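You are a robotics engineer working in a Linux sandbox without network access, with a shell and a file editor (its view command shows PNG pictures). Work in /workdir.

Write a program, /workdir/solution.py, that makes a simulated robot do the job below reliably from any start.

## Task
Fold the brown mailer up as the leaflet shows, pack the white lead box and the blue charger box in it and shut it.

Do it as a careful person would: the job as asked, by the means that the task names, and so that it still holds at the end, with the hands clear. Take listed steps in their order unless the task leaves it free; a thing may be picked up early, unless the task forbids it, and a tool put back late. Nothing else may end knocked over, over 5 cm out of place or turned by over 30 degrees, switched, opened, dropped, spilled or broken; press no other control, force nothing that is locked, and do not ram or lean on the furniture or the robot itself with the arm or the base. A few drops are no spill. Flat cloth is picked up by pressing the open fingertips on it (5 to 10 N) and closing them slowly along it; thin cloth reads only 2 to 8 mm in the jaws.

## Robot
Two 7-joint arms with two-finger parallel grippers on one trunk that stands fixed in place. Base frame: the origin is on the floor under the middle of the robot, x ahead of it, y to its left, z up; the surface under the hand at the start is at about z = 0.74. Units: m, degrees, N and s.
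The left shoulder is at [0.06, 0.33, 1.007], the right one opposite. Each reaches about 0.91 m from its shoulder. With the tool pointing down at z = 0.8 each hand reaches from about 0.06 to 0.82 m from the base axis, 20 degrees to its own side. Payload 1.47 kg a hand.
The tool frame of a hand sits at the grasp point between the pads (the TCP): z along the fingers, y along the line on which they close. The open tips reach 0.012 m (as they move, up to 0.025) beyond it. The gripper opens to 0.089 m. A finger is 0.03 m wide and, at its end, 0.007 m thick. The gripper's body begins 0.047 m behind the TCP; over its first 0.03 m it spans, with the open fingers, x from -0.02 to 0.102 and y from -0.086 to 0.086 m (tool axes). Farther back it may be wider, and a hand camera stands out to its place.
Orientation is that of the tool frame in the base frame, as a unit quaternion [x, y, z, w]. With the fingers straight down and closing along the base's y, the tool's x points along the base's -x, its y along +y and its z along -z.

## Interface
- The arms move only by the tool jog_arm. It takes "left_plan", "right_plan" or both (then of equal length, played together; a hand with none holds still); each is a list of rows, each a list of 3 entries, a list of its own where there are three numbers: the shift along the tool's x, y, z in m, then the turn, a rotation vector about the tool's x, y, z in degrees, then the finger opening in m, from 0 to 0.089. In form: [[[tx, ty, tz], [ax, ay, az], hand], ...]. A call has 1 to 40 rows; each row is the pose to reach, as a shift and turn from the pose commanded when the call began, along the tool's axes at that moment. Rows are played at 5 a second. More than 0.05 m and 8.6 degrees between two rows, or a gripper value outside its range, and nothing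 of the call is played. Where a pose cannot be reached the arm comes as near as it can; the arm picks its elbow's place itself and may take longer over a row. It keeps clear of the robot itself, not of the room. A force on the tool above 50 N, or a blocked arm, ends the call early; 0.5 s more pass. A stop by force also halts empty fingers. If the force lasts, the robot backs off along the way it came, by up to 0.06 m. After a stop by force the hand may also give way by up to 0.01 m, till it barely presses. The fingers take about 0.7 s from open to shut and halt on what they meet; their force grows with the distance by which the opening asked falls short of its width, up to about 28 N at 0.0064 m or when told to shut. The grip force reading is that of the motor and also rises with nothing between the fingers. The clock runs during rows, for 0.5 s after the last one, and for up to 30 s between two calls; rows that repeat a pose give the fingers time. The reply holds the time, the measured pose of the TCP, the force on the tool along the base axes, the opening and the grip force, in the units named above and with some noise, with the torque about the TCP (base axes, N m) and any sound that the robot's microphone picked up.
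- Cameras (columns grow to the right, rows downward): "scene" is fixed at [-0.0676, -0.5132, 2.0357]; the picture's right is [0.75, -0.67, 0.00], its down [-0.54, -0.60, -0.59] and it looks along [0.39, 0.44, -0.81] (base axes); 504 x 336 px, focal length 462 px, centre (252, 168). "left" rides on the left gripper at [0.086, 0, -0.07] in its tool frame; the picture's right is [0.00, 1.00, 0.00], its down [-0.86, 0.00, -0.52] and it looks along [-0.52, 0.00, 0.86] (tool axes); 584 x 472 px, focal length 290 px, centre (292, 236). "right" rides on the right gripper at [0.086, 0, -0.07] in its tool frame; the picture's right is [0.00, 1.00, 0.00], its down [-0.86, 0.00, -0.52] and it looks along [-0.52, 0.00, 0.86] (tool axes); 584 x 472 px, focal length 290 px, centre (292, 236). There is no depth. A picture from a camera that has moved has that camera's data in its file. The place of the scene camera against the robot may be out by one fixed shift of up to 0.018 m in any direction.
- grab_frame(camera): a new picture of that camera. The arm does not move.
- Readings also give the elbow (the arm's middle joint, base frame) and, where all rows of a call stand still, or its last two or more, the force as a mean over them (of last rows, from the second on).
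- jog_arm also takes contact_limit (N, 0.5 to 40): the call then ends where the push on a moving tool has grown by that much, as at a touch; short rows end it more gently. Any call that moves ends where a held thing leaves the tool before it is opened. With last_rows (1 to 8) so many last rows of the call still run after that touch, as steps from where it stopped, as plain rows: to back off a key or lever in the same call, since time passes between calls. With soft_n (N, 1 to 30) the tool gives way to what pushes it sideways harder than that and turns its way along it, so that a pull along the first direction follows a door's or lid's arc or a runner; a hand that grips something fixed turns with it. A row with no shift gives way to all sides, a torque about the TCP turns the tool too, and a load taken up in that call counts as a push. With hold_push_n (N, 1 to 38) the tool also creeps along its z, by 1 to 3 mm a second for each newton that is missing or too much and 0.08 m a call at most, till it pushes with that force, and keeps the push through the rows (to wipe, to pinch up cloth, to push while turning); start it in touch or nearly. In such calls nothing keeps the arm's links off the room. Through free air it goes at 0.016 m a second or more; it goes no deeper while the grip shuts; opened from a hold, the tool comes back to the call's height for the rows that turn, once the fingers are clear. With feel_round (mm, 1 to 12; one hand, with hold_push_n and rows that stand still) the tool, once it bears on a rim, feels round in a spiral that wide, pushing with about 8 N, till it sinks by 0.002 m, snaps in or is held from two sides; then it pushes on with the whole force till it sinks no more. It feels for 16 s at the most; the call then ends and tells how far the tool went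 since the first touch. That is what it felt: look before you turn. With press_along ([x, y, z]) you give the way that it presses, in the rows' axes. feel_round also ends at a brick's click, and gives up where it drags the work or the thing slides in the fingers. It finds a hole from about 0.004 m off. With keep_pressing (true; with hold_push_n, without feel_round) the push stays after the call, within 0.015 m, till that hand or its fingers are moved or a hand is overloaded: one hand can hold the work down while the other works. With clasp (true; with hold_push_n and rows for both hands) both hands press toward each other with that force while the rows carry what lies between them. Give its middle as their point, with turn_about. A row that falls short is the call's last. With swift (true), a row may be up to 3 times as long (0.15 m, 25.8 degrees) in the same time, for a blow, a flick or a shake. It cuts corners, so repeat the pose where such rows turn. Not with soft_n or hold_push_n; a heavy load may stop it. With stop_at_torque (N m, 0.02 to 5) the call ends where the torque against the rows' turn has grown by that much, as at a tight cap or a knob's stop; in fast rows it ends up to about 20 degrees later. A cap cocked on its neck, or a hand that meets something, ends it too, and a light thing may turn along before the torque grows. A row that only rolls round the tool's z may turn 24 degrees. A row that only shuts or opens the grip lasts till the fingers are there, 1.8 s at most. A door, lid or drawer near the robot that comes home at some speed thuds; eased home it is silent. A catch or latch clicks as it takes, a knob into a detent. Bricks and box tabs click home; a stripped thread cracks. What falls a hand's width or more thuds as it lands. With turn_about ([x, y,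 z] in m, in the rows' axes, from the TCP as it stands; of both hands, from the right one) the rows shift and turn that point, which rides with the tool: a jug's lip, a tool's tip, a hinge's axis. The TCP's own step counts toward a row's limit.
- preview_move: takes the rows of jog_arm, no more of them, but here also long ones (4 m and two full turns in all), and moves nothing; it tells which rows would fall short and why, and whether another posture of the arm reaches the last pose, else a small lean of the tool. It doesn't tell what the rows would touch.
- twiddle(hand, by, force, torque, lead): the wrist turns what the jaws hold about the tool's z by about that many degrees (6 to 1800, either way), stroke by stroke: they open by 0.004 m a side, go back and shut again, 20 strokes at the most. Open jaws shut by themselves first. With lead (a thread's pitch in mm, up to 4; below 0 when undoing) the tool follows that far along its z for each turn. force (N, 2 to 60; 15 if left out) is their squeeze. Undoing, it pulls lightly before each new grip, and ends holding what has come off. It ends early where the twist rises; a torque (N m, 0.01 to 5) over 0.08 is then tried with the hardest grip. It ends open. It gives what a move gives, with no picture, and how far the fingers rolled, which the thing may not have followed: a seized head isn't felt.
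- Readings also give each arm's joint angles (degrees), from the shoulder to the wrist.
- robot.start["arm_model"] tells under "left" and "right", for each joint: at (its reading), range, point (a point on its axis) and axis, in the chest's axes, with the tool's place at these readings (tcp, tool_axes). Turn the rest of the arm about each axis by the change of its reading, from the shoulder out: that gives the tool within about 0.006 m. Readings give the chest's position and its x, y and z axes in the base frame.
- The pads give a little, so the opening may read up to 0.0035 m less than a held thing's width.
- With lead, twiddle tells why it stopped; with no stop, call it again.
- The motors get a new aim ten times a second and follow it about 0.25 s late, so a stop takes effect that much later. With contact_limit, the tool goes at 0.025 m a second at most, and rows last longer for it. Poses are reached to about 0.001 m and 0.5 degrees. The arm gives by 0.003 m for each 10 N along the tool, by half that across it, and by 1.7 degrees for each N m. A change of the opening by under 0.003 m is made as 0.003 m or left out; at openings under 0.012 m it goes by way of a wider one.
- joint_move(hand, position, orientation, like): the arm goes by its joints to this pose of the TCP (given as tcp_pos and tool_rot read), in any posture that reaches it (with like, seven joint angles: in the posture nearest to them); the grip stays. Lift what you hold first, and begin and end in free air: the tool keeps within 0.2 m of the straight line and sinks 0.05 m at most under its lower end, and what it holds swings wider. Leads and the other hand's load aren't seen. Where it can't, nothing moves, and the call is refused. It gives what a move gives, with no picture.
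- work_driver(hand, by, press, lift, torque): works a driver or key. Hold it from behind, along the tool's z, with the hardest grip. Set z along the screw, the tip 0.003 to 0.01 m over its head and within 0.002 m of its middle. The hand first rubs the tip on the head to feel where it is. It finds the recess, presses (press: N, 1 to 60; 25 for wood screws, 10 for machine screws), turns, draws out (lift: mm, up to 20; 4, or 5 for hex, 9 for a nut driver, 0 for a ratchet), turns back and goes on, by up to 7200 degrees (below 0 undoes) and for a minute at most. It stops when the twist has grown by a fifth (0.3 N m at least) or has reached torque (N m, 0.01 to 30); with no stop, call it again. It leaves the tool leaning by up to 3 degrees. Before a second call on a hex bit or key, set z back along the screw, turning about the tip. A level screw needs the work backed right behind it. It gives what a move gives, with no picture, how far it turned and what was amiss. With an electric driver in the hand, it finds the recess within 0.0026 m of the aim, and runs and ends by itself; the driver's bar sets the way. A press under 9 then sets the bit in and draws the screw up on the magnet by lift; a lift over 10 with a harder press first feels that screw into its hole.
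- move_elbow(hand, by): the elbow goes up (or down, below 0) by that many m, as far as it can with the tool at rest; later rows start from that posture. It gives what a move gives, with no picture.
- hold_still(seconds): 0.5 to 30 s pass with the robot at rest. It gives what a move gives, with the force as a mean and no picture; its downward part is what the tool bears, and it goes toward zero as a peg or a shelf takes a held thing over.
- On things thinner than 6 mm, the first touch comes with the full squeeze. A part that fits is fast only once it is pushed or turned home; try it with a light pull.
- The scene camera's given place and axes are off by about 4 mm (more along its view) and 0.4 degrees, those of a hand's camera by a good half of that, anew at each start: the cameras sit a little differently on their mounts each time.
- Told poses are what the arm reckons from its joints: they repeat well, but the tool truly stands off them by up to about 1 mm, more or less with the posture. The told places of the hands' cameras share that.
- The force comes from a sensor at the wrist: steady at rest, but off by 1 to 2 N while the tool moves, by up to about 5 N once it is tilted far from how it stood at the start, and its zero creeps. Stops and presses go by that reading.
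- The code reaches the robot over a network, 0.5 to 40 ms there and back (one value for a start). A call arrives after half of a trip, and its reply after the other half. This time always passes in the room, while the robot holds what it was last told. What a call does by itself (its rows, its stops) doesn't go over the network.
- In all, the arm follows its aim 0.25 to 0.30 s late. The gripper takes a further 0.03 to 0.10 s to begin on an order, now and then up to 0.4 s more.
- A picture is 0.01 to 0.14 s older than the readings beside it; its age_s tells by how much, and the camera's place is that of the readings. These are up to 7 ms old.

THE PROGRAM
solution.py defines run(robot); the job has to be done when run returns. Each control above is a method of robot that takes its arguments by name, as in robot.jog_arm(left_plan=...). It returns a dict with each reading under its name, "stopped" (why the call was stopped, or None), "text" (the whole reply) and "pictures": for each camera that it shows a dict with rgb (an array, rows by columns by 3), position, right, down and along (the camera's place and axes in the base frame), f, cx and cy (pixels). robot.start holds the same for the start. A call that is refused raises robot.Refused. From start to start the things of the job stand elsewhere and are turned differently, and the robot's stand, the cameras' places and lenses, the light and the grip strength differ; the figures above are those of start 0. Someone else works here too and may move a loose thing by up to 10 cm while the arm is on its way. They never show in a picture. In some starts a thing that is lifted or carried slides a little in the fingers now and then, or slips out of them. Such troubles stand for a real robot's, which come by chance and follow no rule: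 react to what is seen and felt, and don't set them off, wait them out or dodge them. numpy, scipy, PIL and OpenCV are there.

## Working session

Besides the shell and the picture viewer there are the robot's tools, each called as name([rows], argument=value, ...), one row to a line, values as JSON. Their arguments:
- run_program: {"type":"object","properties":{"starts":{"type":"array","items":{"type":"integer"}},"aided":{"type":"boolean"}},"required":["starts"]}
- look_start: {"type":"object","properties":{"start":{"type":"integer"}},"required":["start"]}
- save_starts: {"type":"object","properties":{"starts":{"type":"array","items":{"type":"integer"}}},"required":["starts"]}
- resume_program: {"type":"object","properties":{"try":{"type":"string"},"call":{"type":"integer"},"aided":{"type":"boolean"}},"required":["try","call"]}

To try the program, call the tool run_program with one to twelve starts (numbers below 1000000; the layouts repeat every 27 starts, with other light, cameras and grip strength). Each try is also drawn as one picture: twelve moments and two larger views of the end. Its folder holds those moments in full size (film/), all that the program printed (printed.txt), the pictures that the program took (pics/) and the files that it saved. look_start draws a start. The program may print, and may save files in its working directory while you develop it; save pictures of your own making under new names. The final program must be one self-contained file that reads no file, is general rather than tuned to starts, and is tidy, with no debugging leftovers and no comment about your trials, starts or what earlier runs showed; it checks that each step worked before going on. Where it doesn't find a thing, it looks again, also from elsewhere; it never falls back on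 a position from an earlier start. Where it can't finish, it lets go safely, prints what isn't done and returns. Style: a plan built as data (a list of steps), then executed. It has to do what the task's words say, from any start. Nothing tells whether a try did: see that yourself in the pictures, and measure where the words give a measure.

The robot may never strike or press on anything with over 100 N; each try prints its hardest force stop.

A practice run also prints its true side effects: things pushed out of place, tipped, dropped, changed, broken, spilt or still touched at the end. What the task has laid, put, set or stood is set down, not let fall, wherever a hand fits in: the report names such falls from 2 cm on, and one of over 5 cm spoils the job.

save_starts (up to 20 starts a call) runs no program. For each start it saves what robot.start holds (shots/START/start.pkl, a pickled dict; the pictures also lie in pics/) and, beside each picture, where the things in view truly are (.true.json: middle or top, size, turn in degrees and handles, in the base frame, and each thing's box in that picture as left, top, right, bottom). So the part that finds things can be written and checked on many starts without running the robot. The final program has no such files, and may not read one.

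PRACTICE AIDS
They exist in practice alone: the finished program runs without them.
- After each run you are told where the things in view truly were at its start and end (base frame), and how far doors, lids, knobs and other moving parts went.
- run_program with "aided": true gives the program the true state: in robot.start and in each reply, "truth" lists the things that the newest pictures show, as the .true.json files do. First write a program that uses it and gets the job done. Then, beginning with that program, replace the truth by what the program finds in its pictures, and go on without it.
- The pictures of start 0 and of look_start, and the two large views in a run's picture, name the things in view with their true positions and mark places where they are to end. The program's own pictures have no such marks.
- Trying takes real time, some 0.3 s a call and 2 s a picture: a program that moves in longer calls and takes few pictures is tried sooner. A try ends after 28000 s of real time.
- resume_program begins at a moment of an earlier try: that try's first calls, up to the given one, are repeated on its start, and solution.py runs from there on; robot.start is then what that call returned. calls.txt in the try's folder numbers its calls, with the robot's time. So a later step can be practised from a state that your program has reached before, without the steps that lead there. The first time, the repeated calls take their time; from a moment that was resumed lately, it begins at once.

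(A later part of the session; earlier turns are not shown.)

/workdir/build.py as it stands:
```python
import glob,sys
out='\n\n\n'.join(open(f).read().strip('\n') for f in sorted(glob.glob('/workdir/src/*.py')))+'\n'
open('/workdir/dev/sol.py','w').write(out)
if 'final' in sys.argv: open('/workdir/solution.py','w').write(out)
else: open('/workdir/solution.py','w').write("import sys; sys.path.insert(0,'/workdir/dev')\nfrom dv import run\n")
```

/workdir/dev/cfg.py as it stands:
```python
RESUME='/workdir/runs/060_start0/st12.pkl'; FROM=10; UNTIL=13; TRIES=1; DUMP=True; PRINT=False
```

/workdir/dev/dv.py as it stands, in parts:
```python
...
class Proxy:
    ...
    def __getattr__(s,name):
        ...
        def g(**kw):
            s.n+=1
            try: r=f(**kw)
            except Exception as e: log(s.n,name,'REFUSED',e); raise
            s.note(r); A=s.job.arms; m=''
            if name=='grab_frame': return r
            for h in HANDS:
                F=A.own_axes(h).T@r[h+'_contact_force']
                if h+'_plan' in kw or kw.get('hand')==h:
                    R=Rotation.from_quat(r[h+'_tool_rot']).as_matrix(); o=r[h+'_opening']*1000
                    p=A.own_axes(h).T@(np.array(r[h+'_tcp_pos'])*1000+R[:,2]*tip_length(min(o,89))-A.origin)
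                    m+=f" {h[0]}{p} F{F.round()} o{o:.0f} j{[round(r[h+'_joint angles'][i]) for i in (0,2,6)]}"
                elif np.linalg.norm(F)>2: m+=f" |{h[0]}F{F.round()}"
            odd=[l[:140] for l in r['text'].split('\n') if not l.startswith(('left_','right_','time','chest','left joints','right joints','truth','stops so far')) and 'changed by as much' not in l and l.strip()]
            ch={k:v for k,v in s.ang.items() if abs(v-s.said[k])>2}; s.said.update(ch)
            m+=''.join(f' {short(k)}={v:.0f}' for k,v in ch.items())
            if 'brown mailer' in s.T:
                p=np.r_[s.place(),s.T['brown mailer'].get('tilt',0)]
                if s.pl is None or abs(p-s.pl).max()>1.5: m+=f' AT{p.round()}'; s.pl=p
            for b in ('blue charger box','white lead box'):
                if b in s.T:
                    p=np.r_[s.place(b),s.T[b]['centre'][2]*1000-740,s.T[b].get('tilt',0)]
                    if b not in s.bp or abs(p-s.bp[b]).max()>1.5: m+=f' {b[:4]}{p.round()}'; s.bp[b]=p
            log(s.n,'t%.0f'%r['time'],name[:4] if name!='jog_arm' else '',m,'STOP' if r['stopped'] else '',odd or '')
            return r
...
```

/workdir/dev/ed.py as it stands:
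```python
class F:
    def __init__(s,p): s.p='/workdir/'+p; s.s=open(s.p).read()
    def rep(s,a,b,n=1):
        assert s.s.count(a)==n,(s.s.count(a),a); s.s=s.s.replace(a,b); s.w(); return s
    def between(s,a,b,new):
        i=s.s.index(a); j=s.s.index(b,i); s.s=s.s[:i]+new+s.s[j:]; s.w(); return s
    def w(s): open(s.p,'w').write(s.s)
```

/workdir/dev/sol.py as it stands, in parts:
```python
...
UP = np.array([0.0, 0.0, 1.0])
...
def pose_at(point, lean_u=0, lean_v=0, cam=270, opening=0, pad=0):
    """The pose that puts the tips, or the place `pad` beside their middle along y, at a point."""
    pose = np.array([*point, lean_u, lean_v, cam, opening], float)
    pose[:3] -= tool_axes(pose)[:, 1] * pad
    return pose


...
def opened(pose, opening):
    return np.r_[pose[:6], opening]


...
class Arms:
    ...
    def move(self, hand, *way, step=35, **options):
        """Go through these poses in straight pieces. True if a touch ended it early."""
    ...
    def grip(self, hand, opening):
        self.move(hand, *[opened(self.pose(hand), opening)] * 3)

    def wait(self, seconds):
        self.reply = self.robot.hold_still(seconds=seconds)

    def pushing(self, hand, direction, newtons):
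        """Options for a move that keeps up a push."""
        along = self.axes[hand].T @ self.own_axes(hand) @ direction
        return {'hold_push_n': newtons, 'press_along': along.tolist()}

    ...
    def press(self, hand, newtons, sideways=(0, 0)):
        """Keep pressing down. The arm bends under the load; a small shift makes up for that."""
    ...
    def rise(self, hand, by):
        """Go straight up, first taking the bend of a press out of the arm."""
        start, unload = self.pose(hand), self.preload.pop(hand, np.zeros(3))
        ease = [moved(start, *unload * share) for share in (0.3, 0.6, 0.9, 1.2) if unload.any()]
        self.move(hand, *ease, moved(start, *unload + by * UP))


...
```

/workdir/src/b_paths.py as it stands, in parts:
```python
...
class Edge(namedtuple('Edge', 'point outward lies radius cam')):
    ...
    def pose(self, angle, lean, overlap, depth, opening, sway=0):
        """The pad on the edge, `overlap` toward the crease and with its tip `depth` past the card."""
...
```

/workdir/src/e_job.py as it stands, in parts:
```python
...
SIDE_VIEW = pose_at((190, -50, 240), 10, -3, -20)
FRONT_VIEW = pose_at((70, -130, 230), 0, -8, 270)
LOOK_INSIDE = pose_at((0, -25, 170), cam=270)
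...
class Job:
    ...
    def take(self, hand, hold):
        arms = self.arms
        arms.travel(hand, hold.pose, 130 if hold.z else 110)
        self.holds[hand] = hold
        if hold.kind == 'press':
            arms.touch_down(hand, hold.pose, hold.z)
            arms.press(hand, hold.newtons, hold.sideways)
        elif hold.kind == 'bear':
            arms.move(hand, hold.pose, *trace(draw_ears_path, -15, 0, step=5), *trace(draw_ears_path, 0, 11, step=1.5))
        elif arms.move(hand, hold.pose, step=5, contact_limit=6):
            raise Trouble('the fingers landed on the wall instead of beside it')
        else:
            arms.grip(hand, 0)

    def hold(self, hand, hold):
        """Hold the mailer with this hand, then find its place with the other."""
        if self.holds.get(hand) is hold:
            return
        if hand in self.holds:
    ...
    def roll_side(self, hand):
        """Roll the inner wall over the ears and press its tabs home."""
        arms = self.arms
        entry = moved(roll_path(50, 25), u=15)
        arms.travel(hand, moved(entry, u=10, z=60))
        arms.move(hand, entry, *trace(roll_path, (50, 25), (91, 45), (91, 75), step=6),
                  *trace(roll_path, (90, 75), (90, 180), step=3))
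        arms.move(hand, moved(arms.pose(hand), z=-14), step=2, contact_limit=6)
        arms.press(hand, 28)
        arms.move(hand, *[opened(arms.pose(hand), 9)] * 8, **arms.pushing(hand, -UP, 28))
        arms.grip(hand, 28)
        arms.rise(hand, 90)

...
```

View /workdir/dev/m.png

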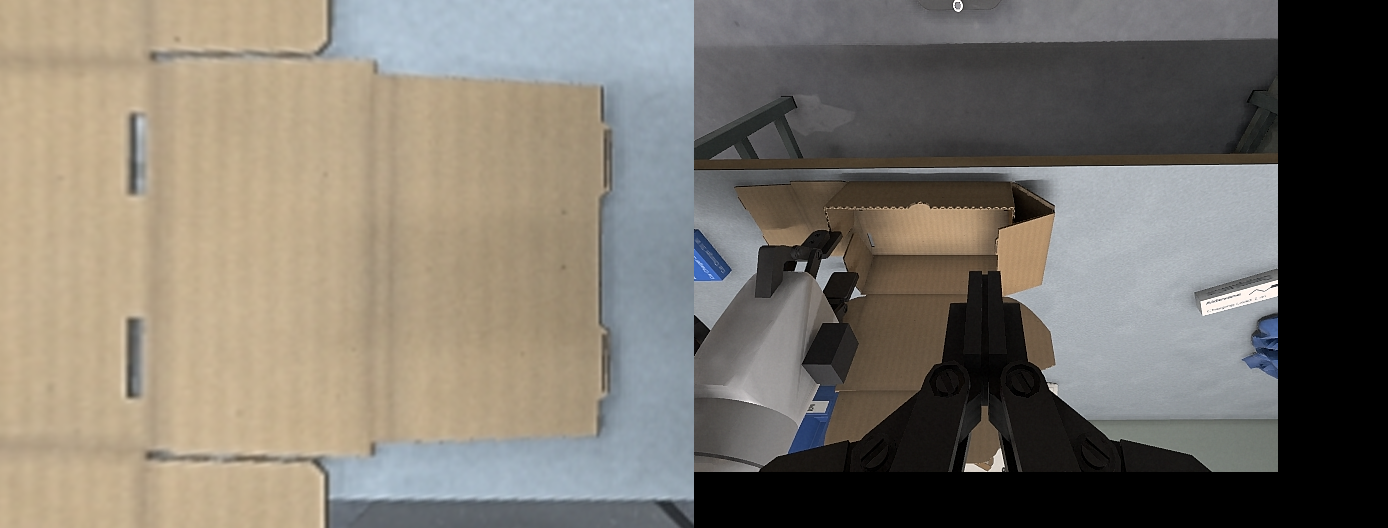

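```bash
cd /workdir; python3 - <<'E'
import sys; sys.path.insert(0,'dev')
from ed import F
f=F('src/e_job.py')
f.between("        arms.press(hand, 28)\n        arms.move(hand, *[opened(arms.pose(hand), 9)]","        arms.rise(hand, 90)",'''        arms.grip(hand, 0)
        arms.press(hand, 30)
        arms.wait(1)
        arms.move(hand, *[opened(arms.pose(hand), 13)] * 8, **arms.pushing(hand, -UP, 30))
        arms.grip(hand, 28)
''')
f.rep("z=-14), step=2, contact_limit=6)","z=-14), step=2, contact_limit=5)")
f.rep("FRONT_VIEW = pose_at((70, -130, 230), 0, -8, 270)","FRONT_VIEW = pose_at((70, -50, 250), 0, -22, 270)")
f=F('dev/dv.py'); f.rep("if abs(v-s.said[k])>2}","if abs(v-s.said[k])>cfg.TOL}")
E
python3 build.py; echo "TOL=0.9" >> dev/cfg.py
```

```text
(no output)
```

resume_program(try="060_start0", call=311, aided=true)

```text
start 0: the program ran to its end; ended at 726 s after 54 calls; force stops 0; side effects: none; picture: runs/064_start0/film.png
truly, at the start (base frame, m): brown mailer middle [0.494, 0.072, 0.741], turned -79.0 degrees; white lead box middle [0.563, 0.469, 0.749], turned 119.0 degrees; brown mailer inside top [0.498, 0.073, 0.743], turned -79.0 degrees; blue charger box middle [0.595, -0.254, 0.751], turned 138.0 degrees; brown mailer left inner wall middle [0.455, 0.27, 0.741], turned to 0.0 degrees (shut 90.0, open 0.0); brown mailer left wall top middle [0.461, 0.236, 0.741], turned to 0.0 degrees (shut 90.0, open 0.0); brown mailer left outer wall middle [0.468, 0.2, 0.741], turned to -0.0 degrees (shut 90.0, open 0.0); brown mailer left back ear middle [0.559, 0.208, 0.741], turned to 0.0 degrees (shut 90.0, open 0.0); brown mailer left front ear middle [0.382, 0.173, 0.741], turned to -0.0 degrees (shut 90.0,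 open 0.0); brown mailer left lid wing middle [0.651, 0.216, 0.741], turned to 0.0 degrees (shut 90.0, open 0.0); brown mailer back wall middle [0.584, 0.09, 0.741], turned to -0.0 degrees (shut 90.0, open 0.0); brown mailer front wall middle [0.404, 0.054, 0.741], turned to 0.0 degrees (shut 90.0, open 0.0); brown mailer lid middle [0.672, 0.107, 0.741], turned to -0.0 degrees (shut 90.0, open 0.0); brown mailer tuck flap middle [0.756, 0.124, 0.741], turned to -0.0 degrees (shut 90.0, open 0.0); brown mailer right back ear middle [0.606, -0.03, 0.741], turned to 0.0 degrees (shut 90.0, open 0.0); brown mailer right outer wall middle [0.519, -0.057, 0.741], turned to -0.0 degrees (shut 90.0, open 0.0)
truly, at the end (base frame, m): brown mailer middle [0.422, -0.002, 0.741], turned -91.0 degrees; white lead box middle [0.563, 0.469, 0.749], turned 119.0 degrees; brown mailer inside top [0.426, -0.002, 0.743], turned -91.0 degrees; blue charger box middle [0.471, -0.343, 0.751], turned 180.0 degrees; brown mailer right inner wall middle [0.419, -0.154, 0.828], turned to 1.4 degrees (shut 90.0, open 0.0); brown mailer left lid wing middle [0.483, 0.108, 0.864], turned to 0.0 degrees (shut 90.0, open 0.0); brown mailer right lid wing middle [0.48, -0.114, 0.864], turned to -0.7 degrees (shut 90.0, open 0.0); brown mailer right wall top middle [0.42, -0.144, 0.794], turned to 22.4 degrees (shut 90.0, open 0.0); brown mailer left wall top middle [0.423, 0.093, 0.807], turned to 85.3 degrees (shut 90.0, open 0.0); brown mailer right outer wall middle [0.42, -0.122, 0.766], turned to 49.3 degrees (shut 90.0, open 0.0); brown mailer left outer wall middle [0.423, 0.096, 0.774], turned to 89.6 degrees (shut 90.0, open 0.0); brown mailer right back ear middle [0.454, -0.1, 0.774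], turned to 84.7 degrees (shut 90.0, open 0.0); brown mailer left inner wall middle [0.423, 0.089, 0.775], turned to 94.1 degrees (shut 90.0, open 0.0); brown mailer left front ear middle [0.389, 0.093, 0.774], turned to 89.5 degrees (shut 90.0, open 0.0); brown mailer right front ear middle [0.386, -0.098, 0.774], turned to 86.7 degrees (shut 90.0, open 0.0); brown mailer tuck flap middle [0.479, -0.003, 0.95], turned to -0.0 degrees (shut 90.0, open 0.0)
truly, parts that move: brown mailer left inner wall turns from 90 (shut) to 0 (open) degrees: 0 at the start, 0 to 111.8 on the way, 94.1 at the end; brown mailer left wall top turns from 90 (shut) to 0 (open) degrees: 0 at the start, 0 to 87.1 on the way, 85.3 at the end; brown mailer left outer wall turns from 90 (shut) to 0 (open) degrees: -0 at the start, -0 to 90.4 on the way, 89.6 at the end; brown mailer left back ear turns from 90 (shut) to 0 (open) degrees: 0 at the start, 0 to 91.9 on the way, 89.5 at the end; brown mailer left front ear turns from 90 (shut) to 0 (open) degrees: -0 at the start, -0 to 90 on the way, 89.5 at the end; brown mailer left lid wing turns from 90 (shut) to 0 (open) degrees: 0 at the start, 0 to 0 on the way, 0 at the end; brown mailer back wall turns from 90 (shut) to 0 (open) degrees: -0 at the start, -0 to 87.7 on the way, 87.7 at the end; brown mailer front wall turns from 90 (shut) to 0 (open) degrees: 0 at the start, 0 to 87.7 on the way, 87.7 at the end
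Could not raise the right side: the outer right crease stands at 0 degrees
Not done: raise the right side; roll the right inner wall in
```

```bash
cd /workdir; dev/L | sed -n '13,70p' | cut -c1-200
```

```text
323 t642   l[94.3 20.  23.6] F[-2.  2. -0.] o13 j[30, 0, -82] |rF[-1. -1.  5.] bearL=90 topL=70 innerL=106 fearR=85 bearR=84 AT[420.  -1. -91.   0.]  
324 t644   l[95.4 20.  22.1] F[-0.  1. -0.] o12 j[30, 0, -80] |rF[ 0. -1.  4.] front=86 topL=68 innerL=109 fearR=84 bearR=83 STOP 
325 t645   l[96.3 20.7 21.7] F[ 3.  1. -1.] o9 j[30, 0, -82] |rF[ 1. -1.  4.] innerL=112  
326 t648   l[95.9 21.2 20.2] F[ 3.  3. 31.] o9 j[31, -1, -75] |rF[ 0. -1.  3.] topL=69 AT[422.  -2. -91.   0.]  
327 t649   l[95.9 21.2 20.1] F[ 0. -0. 30.] o9 j[31, -2, -74] |rF[ 1. -1.  3.] innerL=111  
328 t650 hold  |lF[ 0. -1. 30.] |rF[ 0. -1.  3.] topL=70  
329 t653   l[95.4 17.4 13.7] F[-4.  2. 27.] o13 j[30, -1, -81] |rF[ 0. -1.  3.] back=84 topL=84 innerL=96  ['heard: click, click']
330 t655   l[95.6 17.3 13.7] F[-4. -0. 30.] o28 j[30, -1, -81] |rF[-0. -2.  3.] topL=87 innerL=92  
331 t657   l[ 94.5  17.7 103.8] F[ 0.  0. -1.] o28 j[30, 4, -112] |rF[ 0. -1.  3.] lid=-1  
332 t659   l[ 69.8 -50.3 250.1] F[ 0.  1. -0.] o0 j[41, 6, -125] |rF[ 0. -0.  3.]  
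## 10 roll the left inner wall in @311 t659 [422.  -1. -91.] front=87 back=84 lid=-1 fearL=90 bearL=90 outerL=90 topL=87 innerL=92
== step 11 raise the right side from call 333
334 t660   r[101.6  -1.1 113.4] F[-0. -0.  0.] o62 j[14, 19, 123] front=87 back=87 lid=3 AT[428.  -5. -87.   0.]  
335 t662   r[290.8  -0.1 168.8] F[-0. -0. -0.] o0 j[3, 3, 96]  
336 t664   l[ 94.4 -26.2 108.9] F[ 0.  0. -0.] o34 j[37, 2, -124]  
337 t667   l[ 93.4 -23.7  45.6] F[ 0.  1. -0.] o34 j[33, 2, -111]  
338 t669   l[ 93.3 -23.6  45.4] F[-0.  1. -0.] o10 j[33, 2, -111] lid=4 innerL=94 AT[421.  -3. -91.   0.]  
339 t670   r[189.1 -50.  240.9] F[ 0. -0. -0.] o0 j[6, 10, 120]  
341 t672   r[290.7   0.  169.6] F[-0. -0.  0.] o0 j[-2, 8, 114]  
342 t675 join  r[290.2  -0.1 169.7] F[-0. -0.  0.] o0 j[6, 0, 7]  
343 t676   r[220.8   0.1 110. ] F[-0. -0. -0.] o44 j[11, 2, 6]  
344 t677   r[221.3  -0.   33.9] F[0. 0. 0.] o44 j[12, 2, 2]  
345 t679   r[221.2  -0.1  12.8] F[0. 0. 0.] o44 j[12, 2, 2]  
346 t681   r[221.4   0.2   3.5] F[0. 0. 1.] o44 j[12, 2, 1] STOP 
347 t682   r[221.3   0.1   3.6] F[ 0. -2.  3.] o44 j[12, 3, 0]  
348 t684   r[211.    0.2   3.5] F[ 1. -0.  2.] o44 j[13, 3, 2]  
349 t686   |lF[3. 0. 0.] r[208.1   0.5   3.4] F[ 6. -1.  4.] o46 j[14, 3, 3] AT[422.   0. -91.   0.]  
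350 t689   |lF[ 6. -0.  0.] r[200.9  -0.1  35.8] F[5. 0. 1.] o45 j[11, 3, -10] outerR=2 topR=12 innerR=12  
351 t692   |lF[ 5. -0.  0.] r[186.3   0.1  66.2] F[ 4. -1.  2.] o45 j[10, 2, -19] outerR=5 topR=28 innerR=15  
352 t695 hold  |lF[ 4. -0.  0.] |rF[ 4. -0.  1.]  
353 t697   r[215.1  -0.4  31.1] F[ 0. -0.  0.] o44 j[11, 3, -7] outerR=0 topR=12 innerR=0 AT[422.  -2. -91.   0.]  
354 t704   |lF[ 2.  0. -0.] r[ 34.1   0.8 109.4] F[ 2. -0.  1.] o44 j[18, 14, -4] topR=43 innerR=12  
355 t710 hold  |rF[ 1. -0.  2.]  
356 t712   r[143.5   0.5 166.5] F[ 0. -0.  0.] o44 j[10, 7, -2] topR=22 innerR=1  
357 t714   r[289.3   0.1 169.7] F[-0. -0.  0.] o0 j[-1, 7, 5] fearR=87  
358 t717 join  r[289.8   0.1 170. ] F[0. 0. 0.] o0 j[5, 1, 117]  
359 t719   r[189.7 -50.5 239.4] F[ 0. -0.  0.] o0 j[12, 6, 123]  
## 11 raise the right side @333 t719 [422.  -2. -91.] back=88 lid=4 topR=22
## !! Could not raise the right side: the outer right crease stands at 0 degrees
361 t720   l[ 94.2 -23.9  46. ] F[ 0.  1. -0.] o34 j[33, 2, -111] topL=85  
362 t721   l[ 94.4 -25.1 110. ] F[-0.  1. -1.] o34 j[36, 3, -124]  
363 t723   l[289.8   1.  169.8] F[ 0.  0. -0.] o0 j[26, -18, -139] outerR=49  
364 t725   r[189.8 -50.9 239.8] F[ 0. -0.  0.] o20 j[12, 6, 123]  
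365 t726   r[291.1   0.9 170.2] F[-0. -0.  0.] o0 j[3, 2, 116] bearR=85  
## !! Not done: raise the right side; roll the right inner wall in
```

```bash
cd /workdir && ls && wc -l src/*.py dev/*.py && cat src/a_model.py
```

```text
build.py
dev
pics
runs
shots
solution.py
src
start0
   211 src/a_model.py
   125 src/b_paths.py
     5 src/c_vision.py
   162 src/d_arms.py
   405 src/e_job.py
    98 dev/base.py
     2 dev/cfg.py
    86 dev/dv.py
    19 dev/e1.py
    20 dev/e2.py
     7 dev/ed.py
     4 dev/ex.py
   103 dev/geo.py
    28 dev/kin.py
   129 dev/lib.py
    12 dev/mont.py
    12 dev/ortho.py
    26 dev/p1.py
    18 dev/p2.py
    17 dev/p3.py
    87 dev/paths.py
   910 dev/sol.py
   111 dev/steps.py
     8 dev/t1.py
    17 dev/t2.py
    11 dev/t3.py
    10 dev/t4.py
  2643 total
"""Fold the brown mailer, pack the two boxes in it and shut it.

One hand holds the card while the other bends a crease past its angle, so that it
springs back to about square. After each step the hand cameras fit a model of the
card to its outline; that gives its place and shows whether the step worked.

Lengths are in mm, angles in degrees. The mailer's frame has its origin on the bench
under the middle of the base panel, u to the right, v toward the lid and z up.
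A hand pose is [u, v, z, lean_u, lean_v, cam, opening]: the middle of the fingertips,
the lean of the hand from upright, the bearing of its camera and the finger opening.
Poses are written for the right hand; the left hand plays them mirrored.
"""
import re
from collections import namedtuple
from functools import partial

import cv2
import numpy as np
from scipy.spatial.transform import Rotation

HANDS = ('left', 'right')
SIDE = {'left': -1, 'right': 1}
OTHER = {'left': 'right', 'right': 'left'}
BENCH_Z = 740.0
UP = np.array([0.0, 0.0, 1.0])
ramp = np.interp


class Trouble(Exception):
    """A step did not go as it should."""


# ------------------------------------------------------------------ geometry

def sin(degrees):
    return np.sin(np.radians(degrees))


def cos(degrees):
    return np.cos(np.radians(degrees))


def bearing(x, y):
    return np.degrees(np.arctan2(y, x))


def heading(degrees):
    return np.array([cos(degrees), sin(degrees), 0.0])


def wrap(degrees, period=360):
    return (degrees + period / 2) % period - period / 2


def unit(vector):
    return np.asarray(vector, float) / np.linalg.norm(vector)


def turn(axis, degrees):
    return cv2.Rodrigues(unit(axis) * np.radians(degrees))[0]


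def axes_from(z, x):
    """Right-handed axes with this z, and an x as near to the given one as may be."""
    z = unit(z)
    x = unit(x - z * (x @ z))
    return np.column_stack([x, np.cross(z, x), z])


def grid(*ranges):
    return np.stack(np.meshgrid(*ranges, indexing='ij'), -1).reshape(-1, len(ranges)).astype(float)


def rectangle(u0, u1, v0, v1):
    return [(u0, v0), (u1, v0), (u1, v1), (u0, v1)]


def distance_to(outline, points):
    """Distance of each 2D point from a convex polygon; 0 inside it."""
    corners = np.array(outline, float)
    sides = np.roll(corners, -1, 0) - corners
    offsets = points[:, None, :2] - corners
    along = np.clip((offsets * sides).sum(-1) / (sides * sides).sum(-1), 0, 1)
    distance = np.linalg.norm(offsets - along[..., None] * sides, axis=-1).min(1)
    cross = sides[:, 0] * offsets[..., 1] - sides[:, 1] * offsets[..., 0]
    return np.where((cross >= 0).all(1) | (cross <= 0).all(1), 0, distance)


# ------------------------------------------------------------------ the card

Panel = namedtuple('Panel', 'parent pivot axis outline')
HALF_CARD = 1.5
LID_END = 238.5


def cut_blank():
    """The panels of the flat blank, each hinged to one listed before it."""
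    panels = {
        'base': Panel(None, None, None, rectangle(-98, 98, -59, 59)),
        'front': Panel('base', (0, -59), (-1, 0), rectangle(-95.3, 95.3, -124, -59)),
        'back': Panel('base', (0, 59), (1, 0), rectangle(-95.3, 95.3, 59, 123.3)),
        'lid': Panel('back', (0, 123.3), (1, 0), rectangle(-88, 88, 123.3, LID_END)),
        'tuck': Panel('lid', (0, LID_END), (1, 0), [
            (-83, LID_END), (83, LID_END), (83, 276), (77, 290), (62, 297), (-62, 297), (-77, 290), (-83, 276)]),
    }
    ear = [(95.3, 62), (147, 62), (151, 66), (151, 107), (128, 121.3), (95.3, 121.3)]
    wing = [(87.5, 125), (100, 127), (120, 140), (135, 158), (145, 174), (145, 212), (87.5, 232)]
    for side, sign in SIDE.items():
        for name, parent, outline in (
                ('front ear', 'front', [(u, -v) for u, v in ear]),
                ('back ear', 'back', ear),
                ('outer', 'base', rectangle(98, 163.5, -61, 61)),
                ('top', f'outer {side}', rectangle(163.5, 170.5, -57, 57)),
                ('inner', f'top {side}', [(170.5, -57), (235, -54), (235, 54), (170.5, 57)]),
                ('wing', 'lid', wing)):
            outline = [(sign * u, v) for u, v in outline]
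            panels[f'{name} {side}'] = Panel(parent, (outline[0][0], 0), (0, -sign), outline)
    return panels


PANELS = cut_blank()
CREASES = [name for name in PANELS if name != 'base']


def placements(angles):
    """Rotation and shift of each panel in the mailer's frame at these crease angles."""
    placed = {'base': (np.eye(3), HALF_CARD * UP)}
    for name in CREASES:
        parent, pivot, axis, _ = PANELS[name]
        rotation, shift = placed[parent]
        fold, pivot = turn([*axis, 0], angles.get(name, 0)), np.array([*pivot, 0.0])
        placed[name] = rotation @ fold, shift + rotation @ (pivot - fold @ pivot)
    return placed


def on_card(angles, panel, u, v, w=0):
    """Where a point of the flat blank, w above the card's middle, comes to lie."""
    rotation, shift = placements(angles)[panel]
    return rotation @ [u, v, w] + shift


# ------------------------------------------------------------------ hand poses

def tip_length(opening):
    """How far the fingertips reach beyond the TCP."""
    return np.sqrt(55 ** 2 - (opening / 2 - 9) ** 2) - 30


def finger_points(opening):
    """Points of both fingers in tool axes, from the middle of the tips."""
    across, pad = np.linspace(-15, 15, 11), opening / 2
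    finger = np.vstack([grid(across, [pad, pad + 6], np.linspace(-12, 0, 5)),
                        grid(across, [pad, pad + 12.5], np.linspace(-42, -12, 9))])
    return np.vstack([finger, finger * [1, -1, 1]])


def tool_axes(pose):
    upright = axes_from(-UP, heading(pose[5]))
    return cv2.Rodrigues(np.radians([-pose[4], pose[3], 0.0]))[0] @ upright


def pose_at(point, lean_u=0, lean_v=0, cam=270, opening=0, pad=0):
    """The pose that puts the tips, or the place `pad` beside their middle along y, at a point."""
    pose = np.array([*point, lean_u, lean_v, cam, opening], float)
    pose[:3] -= tool_axes(pose)[:, 1] * pad
    return pose


def pose_from(point, axes, near_cam, opening):
    up = -axes[:, 2]
    lean = np.degrees(np.arccos(np.clip(up[2], -1, 1))) * heading(bearing(up[0], up[1]))
    x = cv2.Rodrigues(np.radians([lean[1], -lean[0], 0.0]))[0] @ axes[:, 0]
    return np.array([*point, *lean[:2], near_cam + wrap(bearing(x[0], x[1]) - near_cam), opening])


def moved(pose, u=0, v=0, z=0):
    return pose + [u, v, z, 0, 0, 0, 0]


def carried(pose, u, v, angle):
    """The pose turned about the frame's z, then shifted."""
    rotation = turn(UP, angle)
    return np.r_[rotation @ pose[:3] + [u, v, 0], rotation[:2, :2] @ pose[3:5], pose[5] + angle, pose[6]]


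def opened(pose, opening):
    return np.r_[pose[:6], opening]


def resting(pose, z=0):
    """The pose raised or lowered until the lowest corner of a finger is at z."""
    return moved(pose, z=z - pose[2] - (finger_points(pose[6]) @ tool_axes(pose)[2]).min())


def touching(angles, panel, pose, finger=0):
    """The pose moved square to a panel until the outer (1), inner (-1) or either finger meets its outside."""
    rotation, shift = placements(angles)[panel]
    axes, points = tool_axes(pose), finger_points(pose[6])
    points = points[points[:, 1] * axes[0, 1] * finger >= 0]
    local = (points @ axes.T + pose[:3] - shift) @ rotation
    over = distance_to(PANELS[panel].outline, local) < 1
    return moved(pose, *rotation[:, 2] * (-local[over, 2].max() - HALF_CARD)) if over.any() else pose


def trace(path, *corners, step=4):
    """Poses of a path whose arguments run through these corners, the first one left out."""
    corners = [np.atleast_1d(corner).astype(float) for corner in corners]
    return [path(*arguments) for a, b in zip(corners, corners[1:])
            for arguments in np.linspace(a, b, int(np.ceil(abs(b - a).max() / step)) + 1)[1:]]
```

```bash
cd /workdir && cat src/b_paths.py && cat src/c_vision.py
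```

```text
# ------------------------------------------------------------------ paths of the folding hand

class Edge(namedtuple('Edge', 'point outward lies radius cam')):
    """A free edge of the flat blank, by which one rubber pad lifts a flap.

    outward is the bearing of the edge's normal, lies that of the flap from its crease."""

    def pose(self, angle, lean, overlap, depth, opening, sway=0):
        """The pad on the edge, `overlap` toward the crease and with its tip `depth` past the card."""
        outward, lies = heading(self.outward), heading(self.lies)
        along = lies * cos(angle) + UP * sin(angle)
        under = lies * sin(angle) - UP * cos(angle)
        x = turn(np.cross(lies, UP), angle) @ heading(self.cam)
        up = outward * sin(lean) + UP * cos(lean)
        up = unit(up - x * (up @ x))
        axes = axes_from(-up, x)
        pad = np.sign(axes[:, 1] @ outward)
        axes = turn(axes[:, 1] * pad, sway) @ axes
        point = (np.array([*self.point, HALF_CARD]) - lies * self.radius + (self.radius - overlap) * along
                 - depth * (along if angle + lean > 90 else up)
                 + under * (HALF_CARD + 15 * abs(axes[:, 0] @ under) * ramp(angle + lean, [80, 100], [0, 1])))
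        return pose_from(point - axes[:, 1] * pad * opening / 2, axes, self.cam, opening)


FRONT_EDGE = Edge((40, -124), 270, 270, 65, 0)
WING_EDGE = Edge((110, 224.2), 71, 90, 165.2, -19)
SIDE_EDGE = Edge((235, 0), 0, 0, 68, 90)


def front_path(angle, overlap=0):
    return FRONT_EDGE.pose(angle, ramp(angle, [10, 45, 90, 134], [7, 15, 10, 0]), overlap,
                           ramp(angle, [50, 80], [-0.8, 11]), 36, ramp(angle, [45, 100], [0, -20]))


def back_path(angle, overlap=0, depth=None, opening=44):
    """The back wall is raised by the far edge of a lid wing."""
    return WING_EDGE.pose(angle, ramp(angle, [20, 60, 138], [6, 22, -10]), overlap,
                          depth or ramp(angle, [45, 70], [-0.7, 14]), opening, ramp(angle, [50, 80], [0, 4]))


def side_path(angle, overlap=0, depth=-0.8):
    """The side panel is lifted by its end, which bends its two outermost creases."""
    return SIDE_EDGE.pose(angle, ramp(angle, [10, 45], [7, 22]), overlap, depth, 44)


def ear_path(wall, angle, wall_angle=78):
    """The shut fingers push an ear of the front or back wall inward."""
    ear = f'{wall} ear right'
    angles = {wall: wall_angle, ear: angle}
    reach = 95.3 + ramp(angle, [0, 90, 150], [38, 36, 42])
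    if wall == 'back':
        at = [0, 30, 60, 90, 120, 150, 165]
        pose = pose_at([*on_card(angles, ear, reach, 81, -8)[:2], 22],
                       ramp(angle, at, [50, 50, 47, 35, 30, 20, 10]),
                       ramp(angle, at, [20, 7, -11, -25, -27, -32, -38]),
                       ramp(angle, at, [240, 233, 230, 240, 240, 250, 260]))
    else:
        pose = pose_at([*on_card(angles, ear, reach, -81, -8)[:2], 32], 10)
    return touching(angles, ear, pose)


def side_angles(outer, roll):
    """The side panel's creases, with `roll` shared between the two at the wall's top."""
    top = ramp(roll, [0, 40, 110, 150, 180], [0, 28, 98, 103, 90])
    return {'outer right': outer, 'top right': top, 'inner right': roll - top}


def raise_path(outer, roll):
    """The outer finger carries the side panel up and over."""
    angles = side_angles(outer, roll)
    pose = pose_at(on_card(angles, 'inner right', 217, 0, -HALF_CARD),
                   ramp(outer + roll, [90, 150], [22, 28]), 0, 90, 44, pad=22)
    return touching(angles, 'inner right', pose, finger=1)


def roll_path(outer, roll):
    """The inner finger rolls the inner wall down while the other one stays outside the outer wall."""
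    angles = side_angles(outer, roll)
    point = on_card(angles, 'inner right', 170.5 + ramp(roll, [60, 180], [52, 44]), 20, -HALF_CARD)
    lean = ramp(outer + roll, [90, 130, 170, 190, 230, 265], [0, 5, 16, 16, 10, 0])
    opening = 68
    if outer > 89 and roll > 60:
        opening = np.clip((100 - point[0] + ramp(roll, [60, 100, 170], [8, 2, 0])) / cos(lean), 12, 68)
    pose = pose_at(point, lean, -25, 270, opening,
                   pad=opening / 2 + ramp(outer + roll + lean, [120, 180, 200], [6, 3, 0]))
    return touching(angles, 'inner right', pose, finger=-1) if roll < 165 else pose


def draw_ears_path(depth):
    """The open fingers go down on both ears and close, which draws front and back wall upright."""
    return pose_at((100, 0, 69 - depth - ramp(depth, [0, 3, 10], [0, 3, 0])),
                   0, ramp(depth, [10, 20], [0, -3]), 0, ramp(depth, [3, 20], [89, 30]))


def wing_path(angle):
    """The shut fingers fold a wing against the standing lid, which gives a little."""
    angles = {'back': 89, 'lid': ramp(angle, [0, 20, 60, 100, 130], [0, 7, 7, 0, -8]), 'wing right': angle}
    pose = pose_at(on_card(angles, 'wing right', 87.5 + ramp(angle, [0, 90, 150], [46, 42, 44]), 190, -10),
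                   ramp(angle, [0, 60, 100, 160], [15, 25, 25, 8]),
                   ramp(angle, [0, 45, 90, 160], [6, -10, -32, -42]),
                   ramp(angle, [0, 30, 90, 160], [225, 222, 205, 235]))
    return touching(angles, 'wing right', pose)


def tuck_path(angle, opening=0):
    """The tuck is pinched from the side and rolled about its crease."""
    angles = {'back': 89.5, 'tuck': angle}
    rotation = placements(angles)['tuck'][0]
    axes = axes_from(-rotation @ heading(20), rotation @ heading(-70))
    return pose_from(on_card(angles, 'tuck', 62, LID_END + 38) + 1.5 * UP, axes, 30, opening)


def lid_path(lid, lean, opening):
    """The rear finger on the outside of the lid."""
    point = on_card({'back': 89.5, 'lid': lid}, 'lid', 25, LID_END - 32, -HALF_CARD)
    return pose_at(point, 0, lean, 180, opening, pad=opening / 2)


def lid_and_tuck_path(lid, tuck):
    """The rear finger on the lid, the front one on the tuck."""
    angles = {'back': 89.5, 'lid': lid, 'tuck': tuck}
    span = on_card(angles, 'tuck', 0, LID_END + 37, -HALF_CARD) - on_card(angles, 'lid', 0, LID_END - 32, -HALF_CARD)
    return lid_path(lid, bearing(-span[1], span[2]), np.linalg.norm(span))


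# ------------------------------------------------------------------ vision

class Eyes:
    def __init__(self):
        self.place, self.angles, self.boxes = None, dict.fromkeys(CREASES, 0.0), {}
```

```bash
cd /workdir && cat src/d_arms.py
```

```text
# ------------------------------------------------------------------ the arms

SHOULDER = np.array([60.0, 330.0])
STATION = pose_at((290, 0, 170), cam=0)


class Arms:
    """Moves the hands through poses given in the mailer's frame."""

    def __init__(self, robot):
        self.robot, self.reply = robot, robot.start
        self.tcp, self.axes, self.cam, self.preload = {}, {}, {}, {}
        self.loaded = False
        self.opening = {hand: self.gap(hand) for hand in HANDS}
        self.set_frame(420, 0, -90)
        for hand in HANDS:
            self.take_reading(hand)
            self.cam[hand] = 90 - self.reply[f'{hand}_joint angles'][6]

    def set_frame(self, x, y, yaw):
        self.origin, self.frame = np.array([x, y, BENCH_Z]), turn(UP, yaw)

    def own_axes(self, hand):
        """The mailer's axes as this hand uses them: mirrored for the left one."""
        return self.frame * [SIDE[hand], 1, 1]

    def reading(self, hand):
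        return (1000 * np.array(self.reply[f'{hand}_tcp_pos']),
                Rotation.from_quat(self.reply[f'{hand}_tool_rot']).as_matrix())

    def take_reading(self, hand):
        self.tcp[hand], self.axes[hand] = self.reading(hand)

    def gap(self, hand):
        return min(89.0, 1000 * self.reply[f'{hand}_opening'])

    def force(self, hand):
        return self.own_axes(hand).T @ self.reply[f'{hand}_contact_force']

    def pose(self, hand):
        """The pose last commanded."""
        own, axes, opening = self.own_axes(hand), self.axes[hand], self.opening[hand]
        tips = own.T @ (self.tcp[hand] + axes[:, 2] * tip_length(opening) - self.origin)
        return pose_from(tips, own.T @ axes * [1, SIDE[hand], 1], self.cam[hand], opening)

    def target(self, hand, pose):
        """TCP, tool axes and opening of a pose in the base frame."""
        own = self.own_axes(hand)
        axes = own @ tool_axes(pose) * [1, SIDE[hand], 1]
        return self.origin + own @ pose[:3] - axes[:, 2] * tip_length(pose[6]), axes, pose[6]

    def row(self, hand, tcp, axes, opening):
        tool = self.axes[hand].T
        return [(tool @ (tcp - self.tcp[hand]) / 1000).tolist(),
                Rotation.from_matrix(tool @ axes).as_rotvec(degrees=True).tolist(),
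                float(np.clip(opening, 0, 89)) / 1000]

    def play(self, targets, **options):
        """Play a list of targets for each hand. True if a touch ended it early."""
        done, count = 0, len(next(iter(targets.values())))
        while done < count:
            part = {hand: rows[done:done + 40] for hand, rows in targets.items()}
            plans = {f'{hand}_plan': [self.row(hand, *row) for row in rows] for hand, rows in part.items()}
            self.reply = self.robot.jog_arm(**plans, **options)
            text, stopped = self.reply['text'], self.reply['stopped']
            short = 'out of reach' in text
            for hand, rows in part.items():
                self.tcp[hand], self.axes[hand], self.opening[hand] = rows[-1]
                if stopped or short or 'hold_push_n' in options or np.linalg.norm(self.force(hand)) < 1.2:
                    self.take_reading(hand)
            if short:
                raise Trouble('a pose is out of reach')
            if not stopped:
                done += 40
            elif 'held thing left' in text:
                if self.loaded:
                    raise Trouble('the box slipped out of the fingers')
                # Card that leaves a pad also ends a call; the path goes on from there.
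                done += max(1, int(re.search(r'stopped in row (\d+)', text)[1]) - 2)
            elif 'contact_limit' in options:
                return True
            else:
                raise Trouble('a hand met something hard')
        return False

    def move(self, hand, *way, step=35, **options):
        """Go through these poses in straight pieces. True if a touch ended it early."""
        poses = [self.pose(hand)]
        for pose in way:
            change = pose - poses[-1]
            angle = Rotation.from_matrix(tool_axes(pose).T @ tool_axes(poses[-1])).magnitude()
            rows = max(1, np.linalg.norm(change[:3]) / step, np.linalg.norm(change[3:6]) / 7.5, np.degrees(angle) / 7.5)
            poses += list(np.linspace(poses[-1], pose, int(np.ceil(rows - 0.001)) + 1)[1:])
        self.cam[hand] = poses[-1][5]
        return self.play({hand: [self.target(hand, pose) for pose in poses[1:]]}, **options)

    def jump(self, hand, pose):
        """Go by the joints to a pose in free air, with the elbow straight above the arm's line."""
        tcp, axes, _ = self.target(hand, opened(pose, self.opening[hand]))
        swing = bearing(tcp[0] - SHOULDER[0], SHOULDER[1] + SIDE[hand] * tcp[1])
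        self.reply = self.robot.joint_move(
            hand=hand, position=(tcp / 1000).tolist(), orientation=Rotation.from_matrix(axes).as_quat().tolist(),
            like=[float(swing), 0, 0, 135, 0, 45, float(swing + 90 - pose[5])])
        self.take_reading(hand)
        self.cam[hand] = pose[5]

    def to_station(self, hand, cam=None, via=110):
        """Go out to the side, where the camera has room to swing round to a new bearing."""
        now = self.pose(hand)
        station = np.r_[STATION[:5], min(now[5], 240), 0]
        self.move(hand, moved(now, z=max(0, via - now[2])), station)
        if cam is not None:
            self.jump(hand, np.r_[STATION[:5], min(cam, 240), 0])

    def travel(self, hand, pose, via=110):
        """Go to the place above a pose, no lower than `via`."""
        cams = self.pose(hand)[5], pose[5]
        elbow_astray = abs(self.reply[f'{hand}_joint angles'][2]) > 35
        if elbow_astray or (min(cams) < 170 and max(cams) > 20 and np.ptp(cams) > 25):
            self.to_station(hand, pose[5], via)
        now = self.pose(hand)
        self.move(hand, moved(now, z=max(0, via - now[2])), moved(pose, z=max(0, via - pose[2])))

    def grip(self, hand, opening):
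        self.move(hand, *[opened(self.pose(hand), opening)] * 3)

    def wait(self, seconds):
        self.reply = self.robot.hold_still(seconds=seconds)

    def pushing(self, hand, direction, newtons):
        """Options for a move that keeps up a push."""
        along = self.axes[hand].T @ self.own_axes(hand) @ direction
        return {'hold_push_n': newtons, 'press_along': along.tolist()}

    def touch_down(self, hand, pose, z=0):
        """Lower the fingers on to a surface near the height z, and tell where it is."""
        self.move(hand, resting(pose, z + 30))
        if self.move(hand, resting(pose, z + 10), step=4, contact_limit=8):
            raise Trouble('something lies under the hand')
        self.move(hand, resting(pose, z - 5), step=2, contact_limit=2.5)
        return self.pose(hand)[2] - resting(pose)[2]

    def press(self, hand, newtons, sideways=(0, 0)):
        """Keep pressing down. The arm bends under the load; a small shift makes up for that."""
        options = dict(self.pushing(hand, -UP, newtons), keep_pressing=True)
        shoulder = np.r_[SHOULDER * [1, -SIDE[hand]] - self.tcp[hand][:2], 0]
        shift = unit(self.own_axes(hand).T @ shoulder)[:2] * 0.27 * newtons + 0.6 * np.array(sideways)
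        start = self.pose(hand)
        self.move(hand, *[moved(start, *shift * share) for share in ramp(range(10), [3, 7], [0, 1])], **options)
        trim = 0.55 * (self.force(hand)[:2] + sideways)
        if np.linalg.norm(trim) > 1.7:
            self.move(hand, *[moved(self.pose(hand), *trim)] * 3, **options)
            shift = shift + trim
        self.preload[hand] = np.r_[-shift, 0.4 * newtons]

    def rise(self, hand, by):
        """Go straight up, first taking the bend of a press out of the arm."""
        start, unload = self.pose(hand), self.preload.pop(hand, np.zeros(3))
        ease = [moved(start, *unload * share) for share in (0.3, 0.6, 0.9, 1.2) if unload.any()]
        self.move(hand, *ease, moved(start, *unload + by * UP))
```

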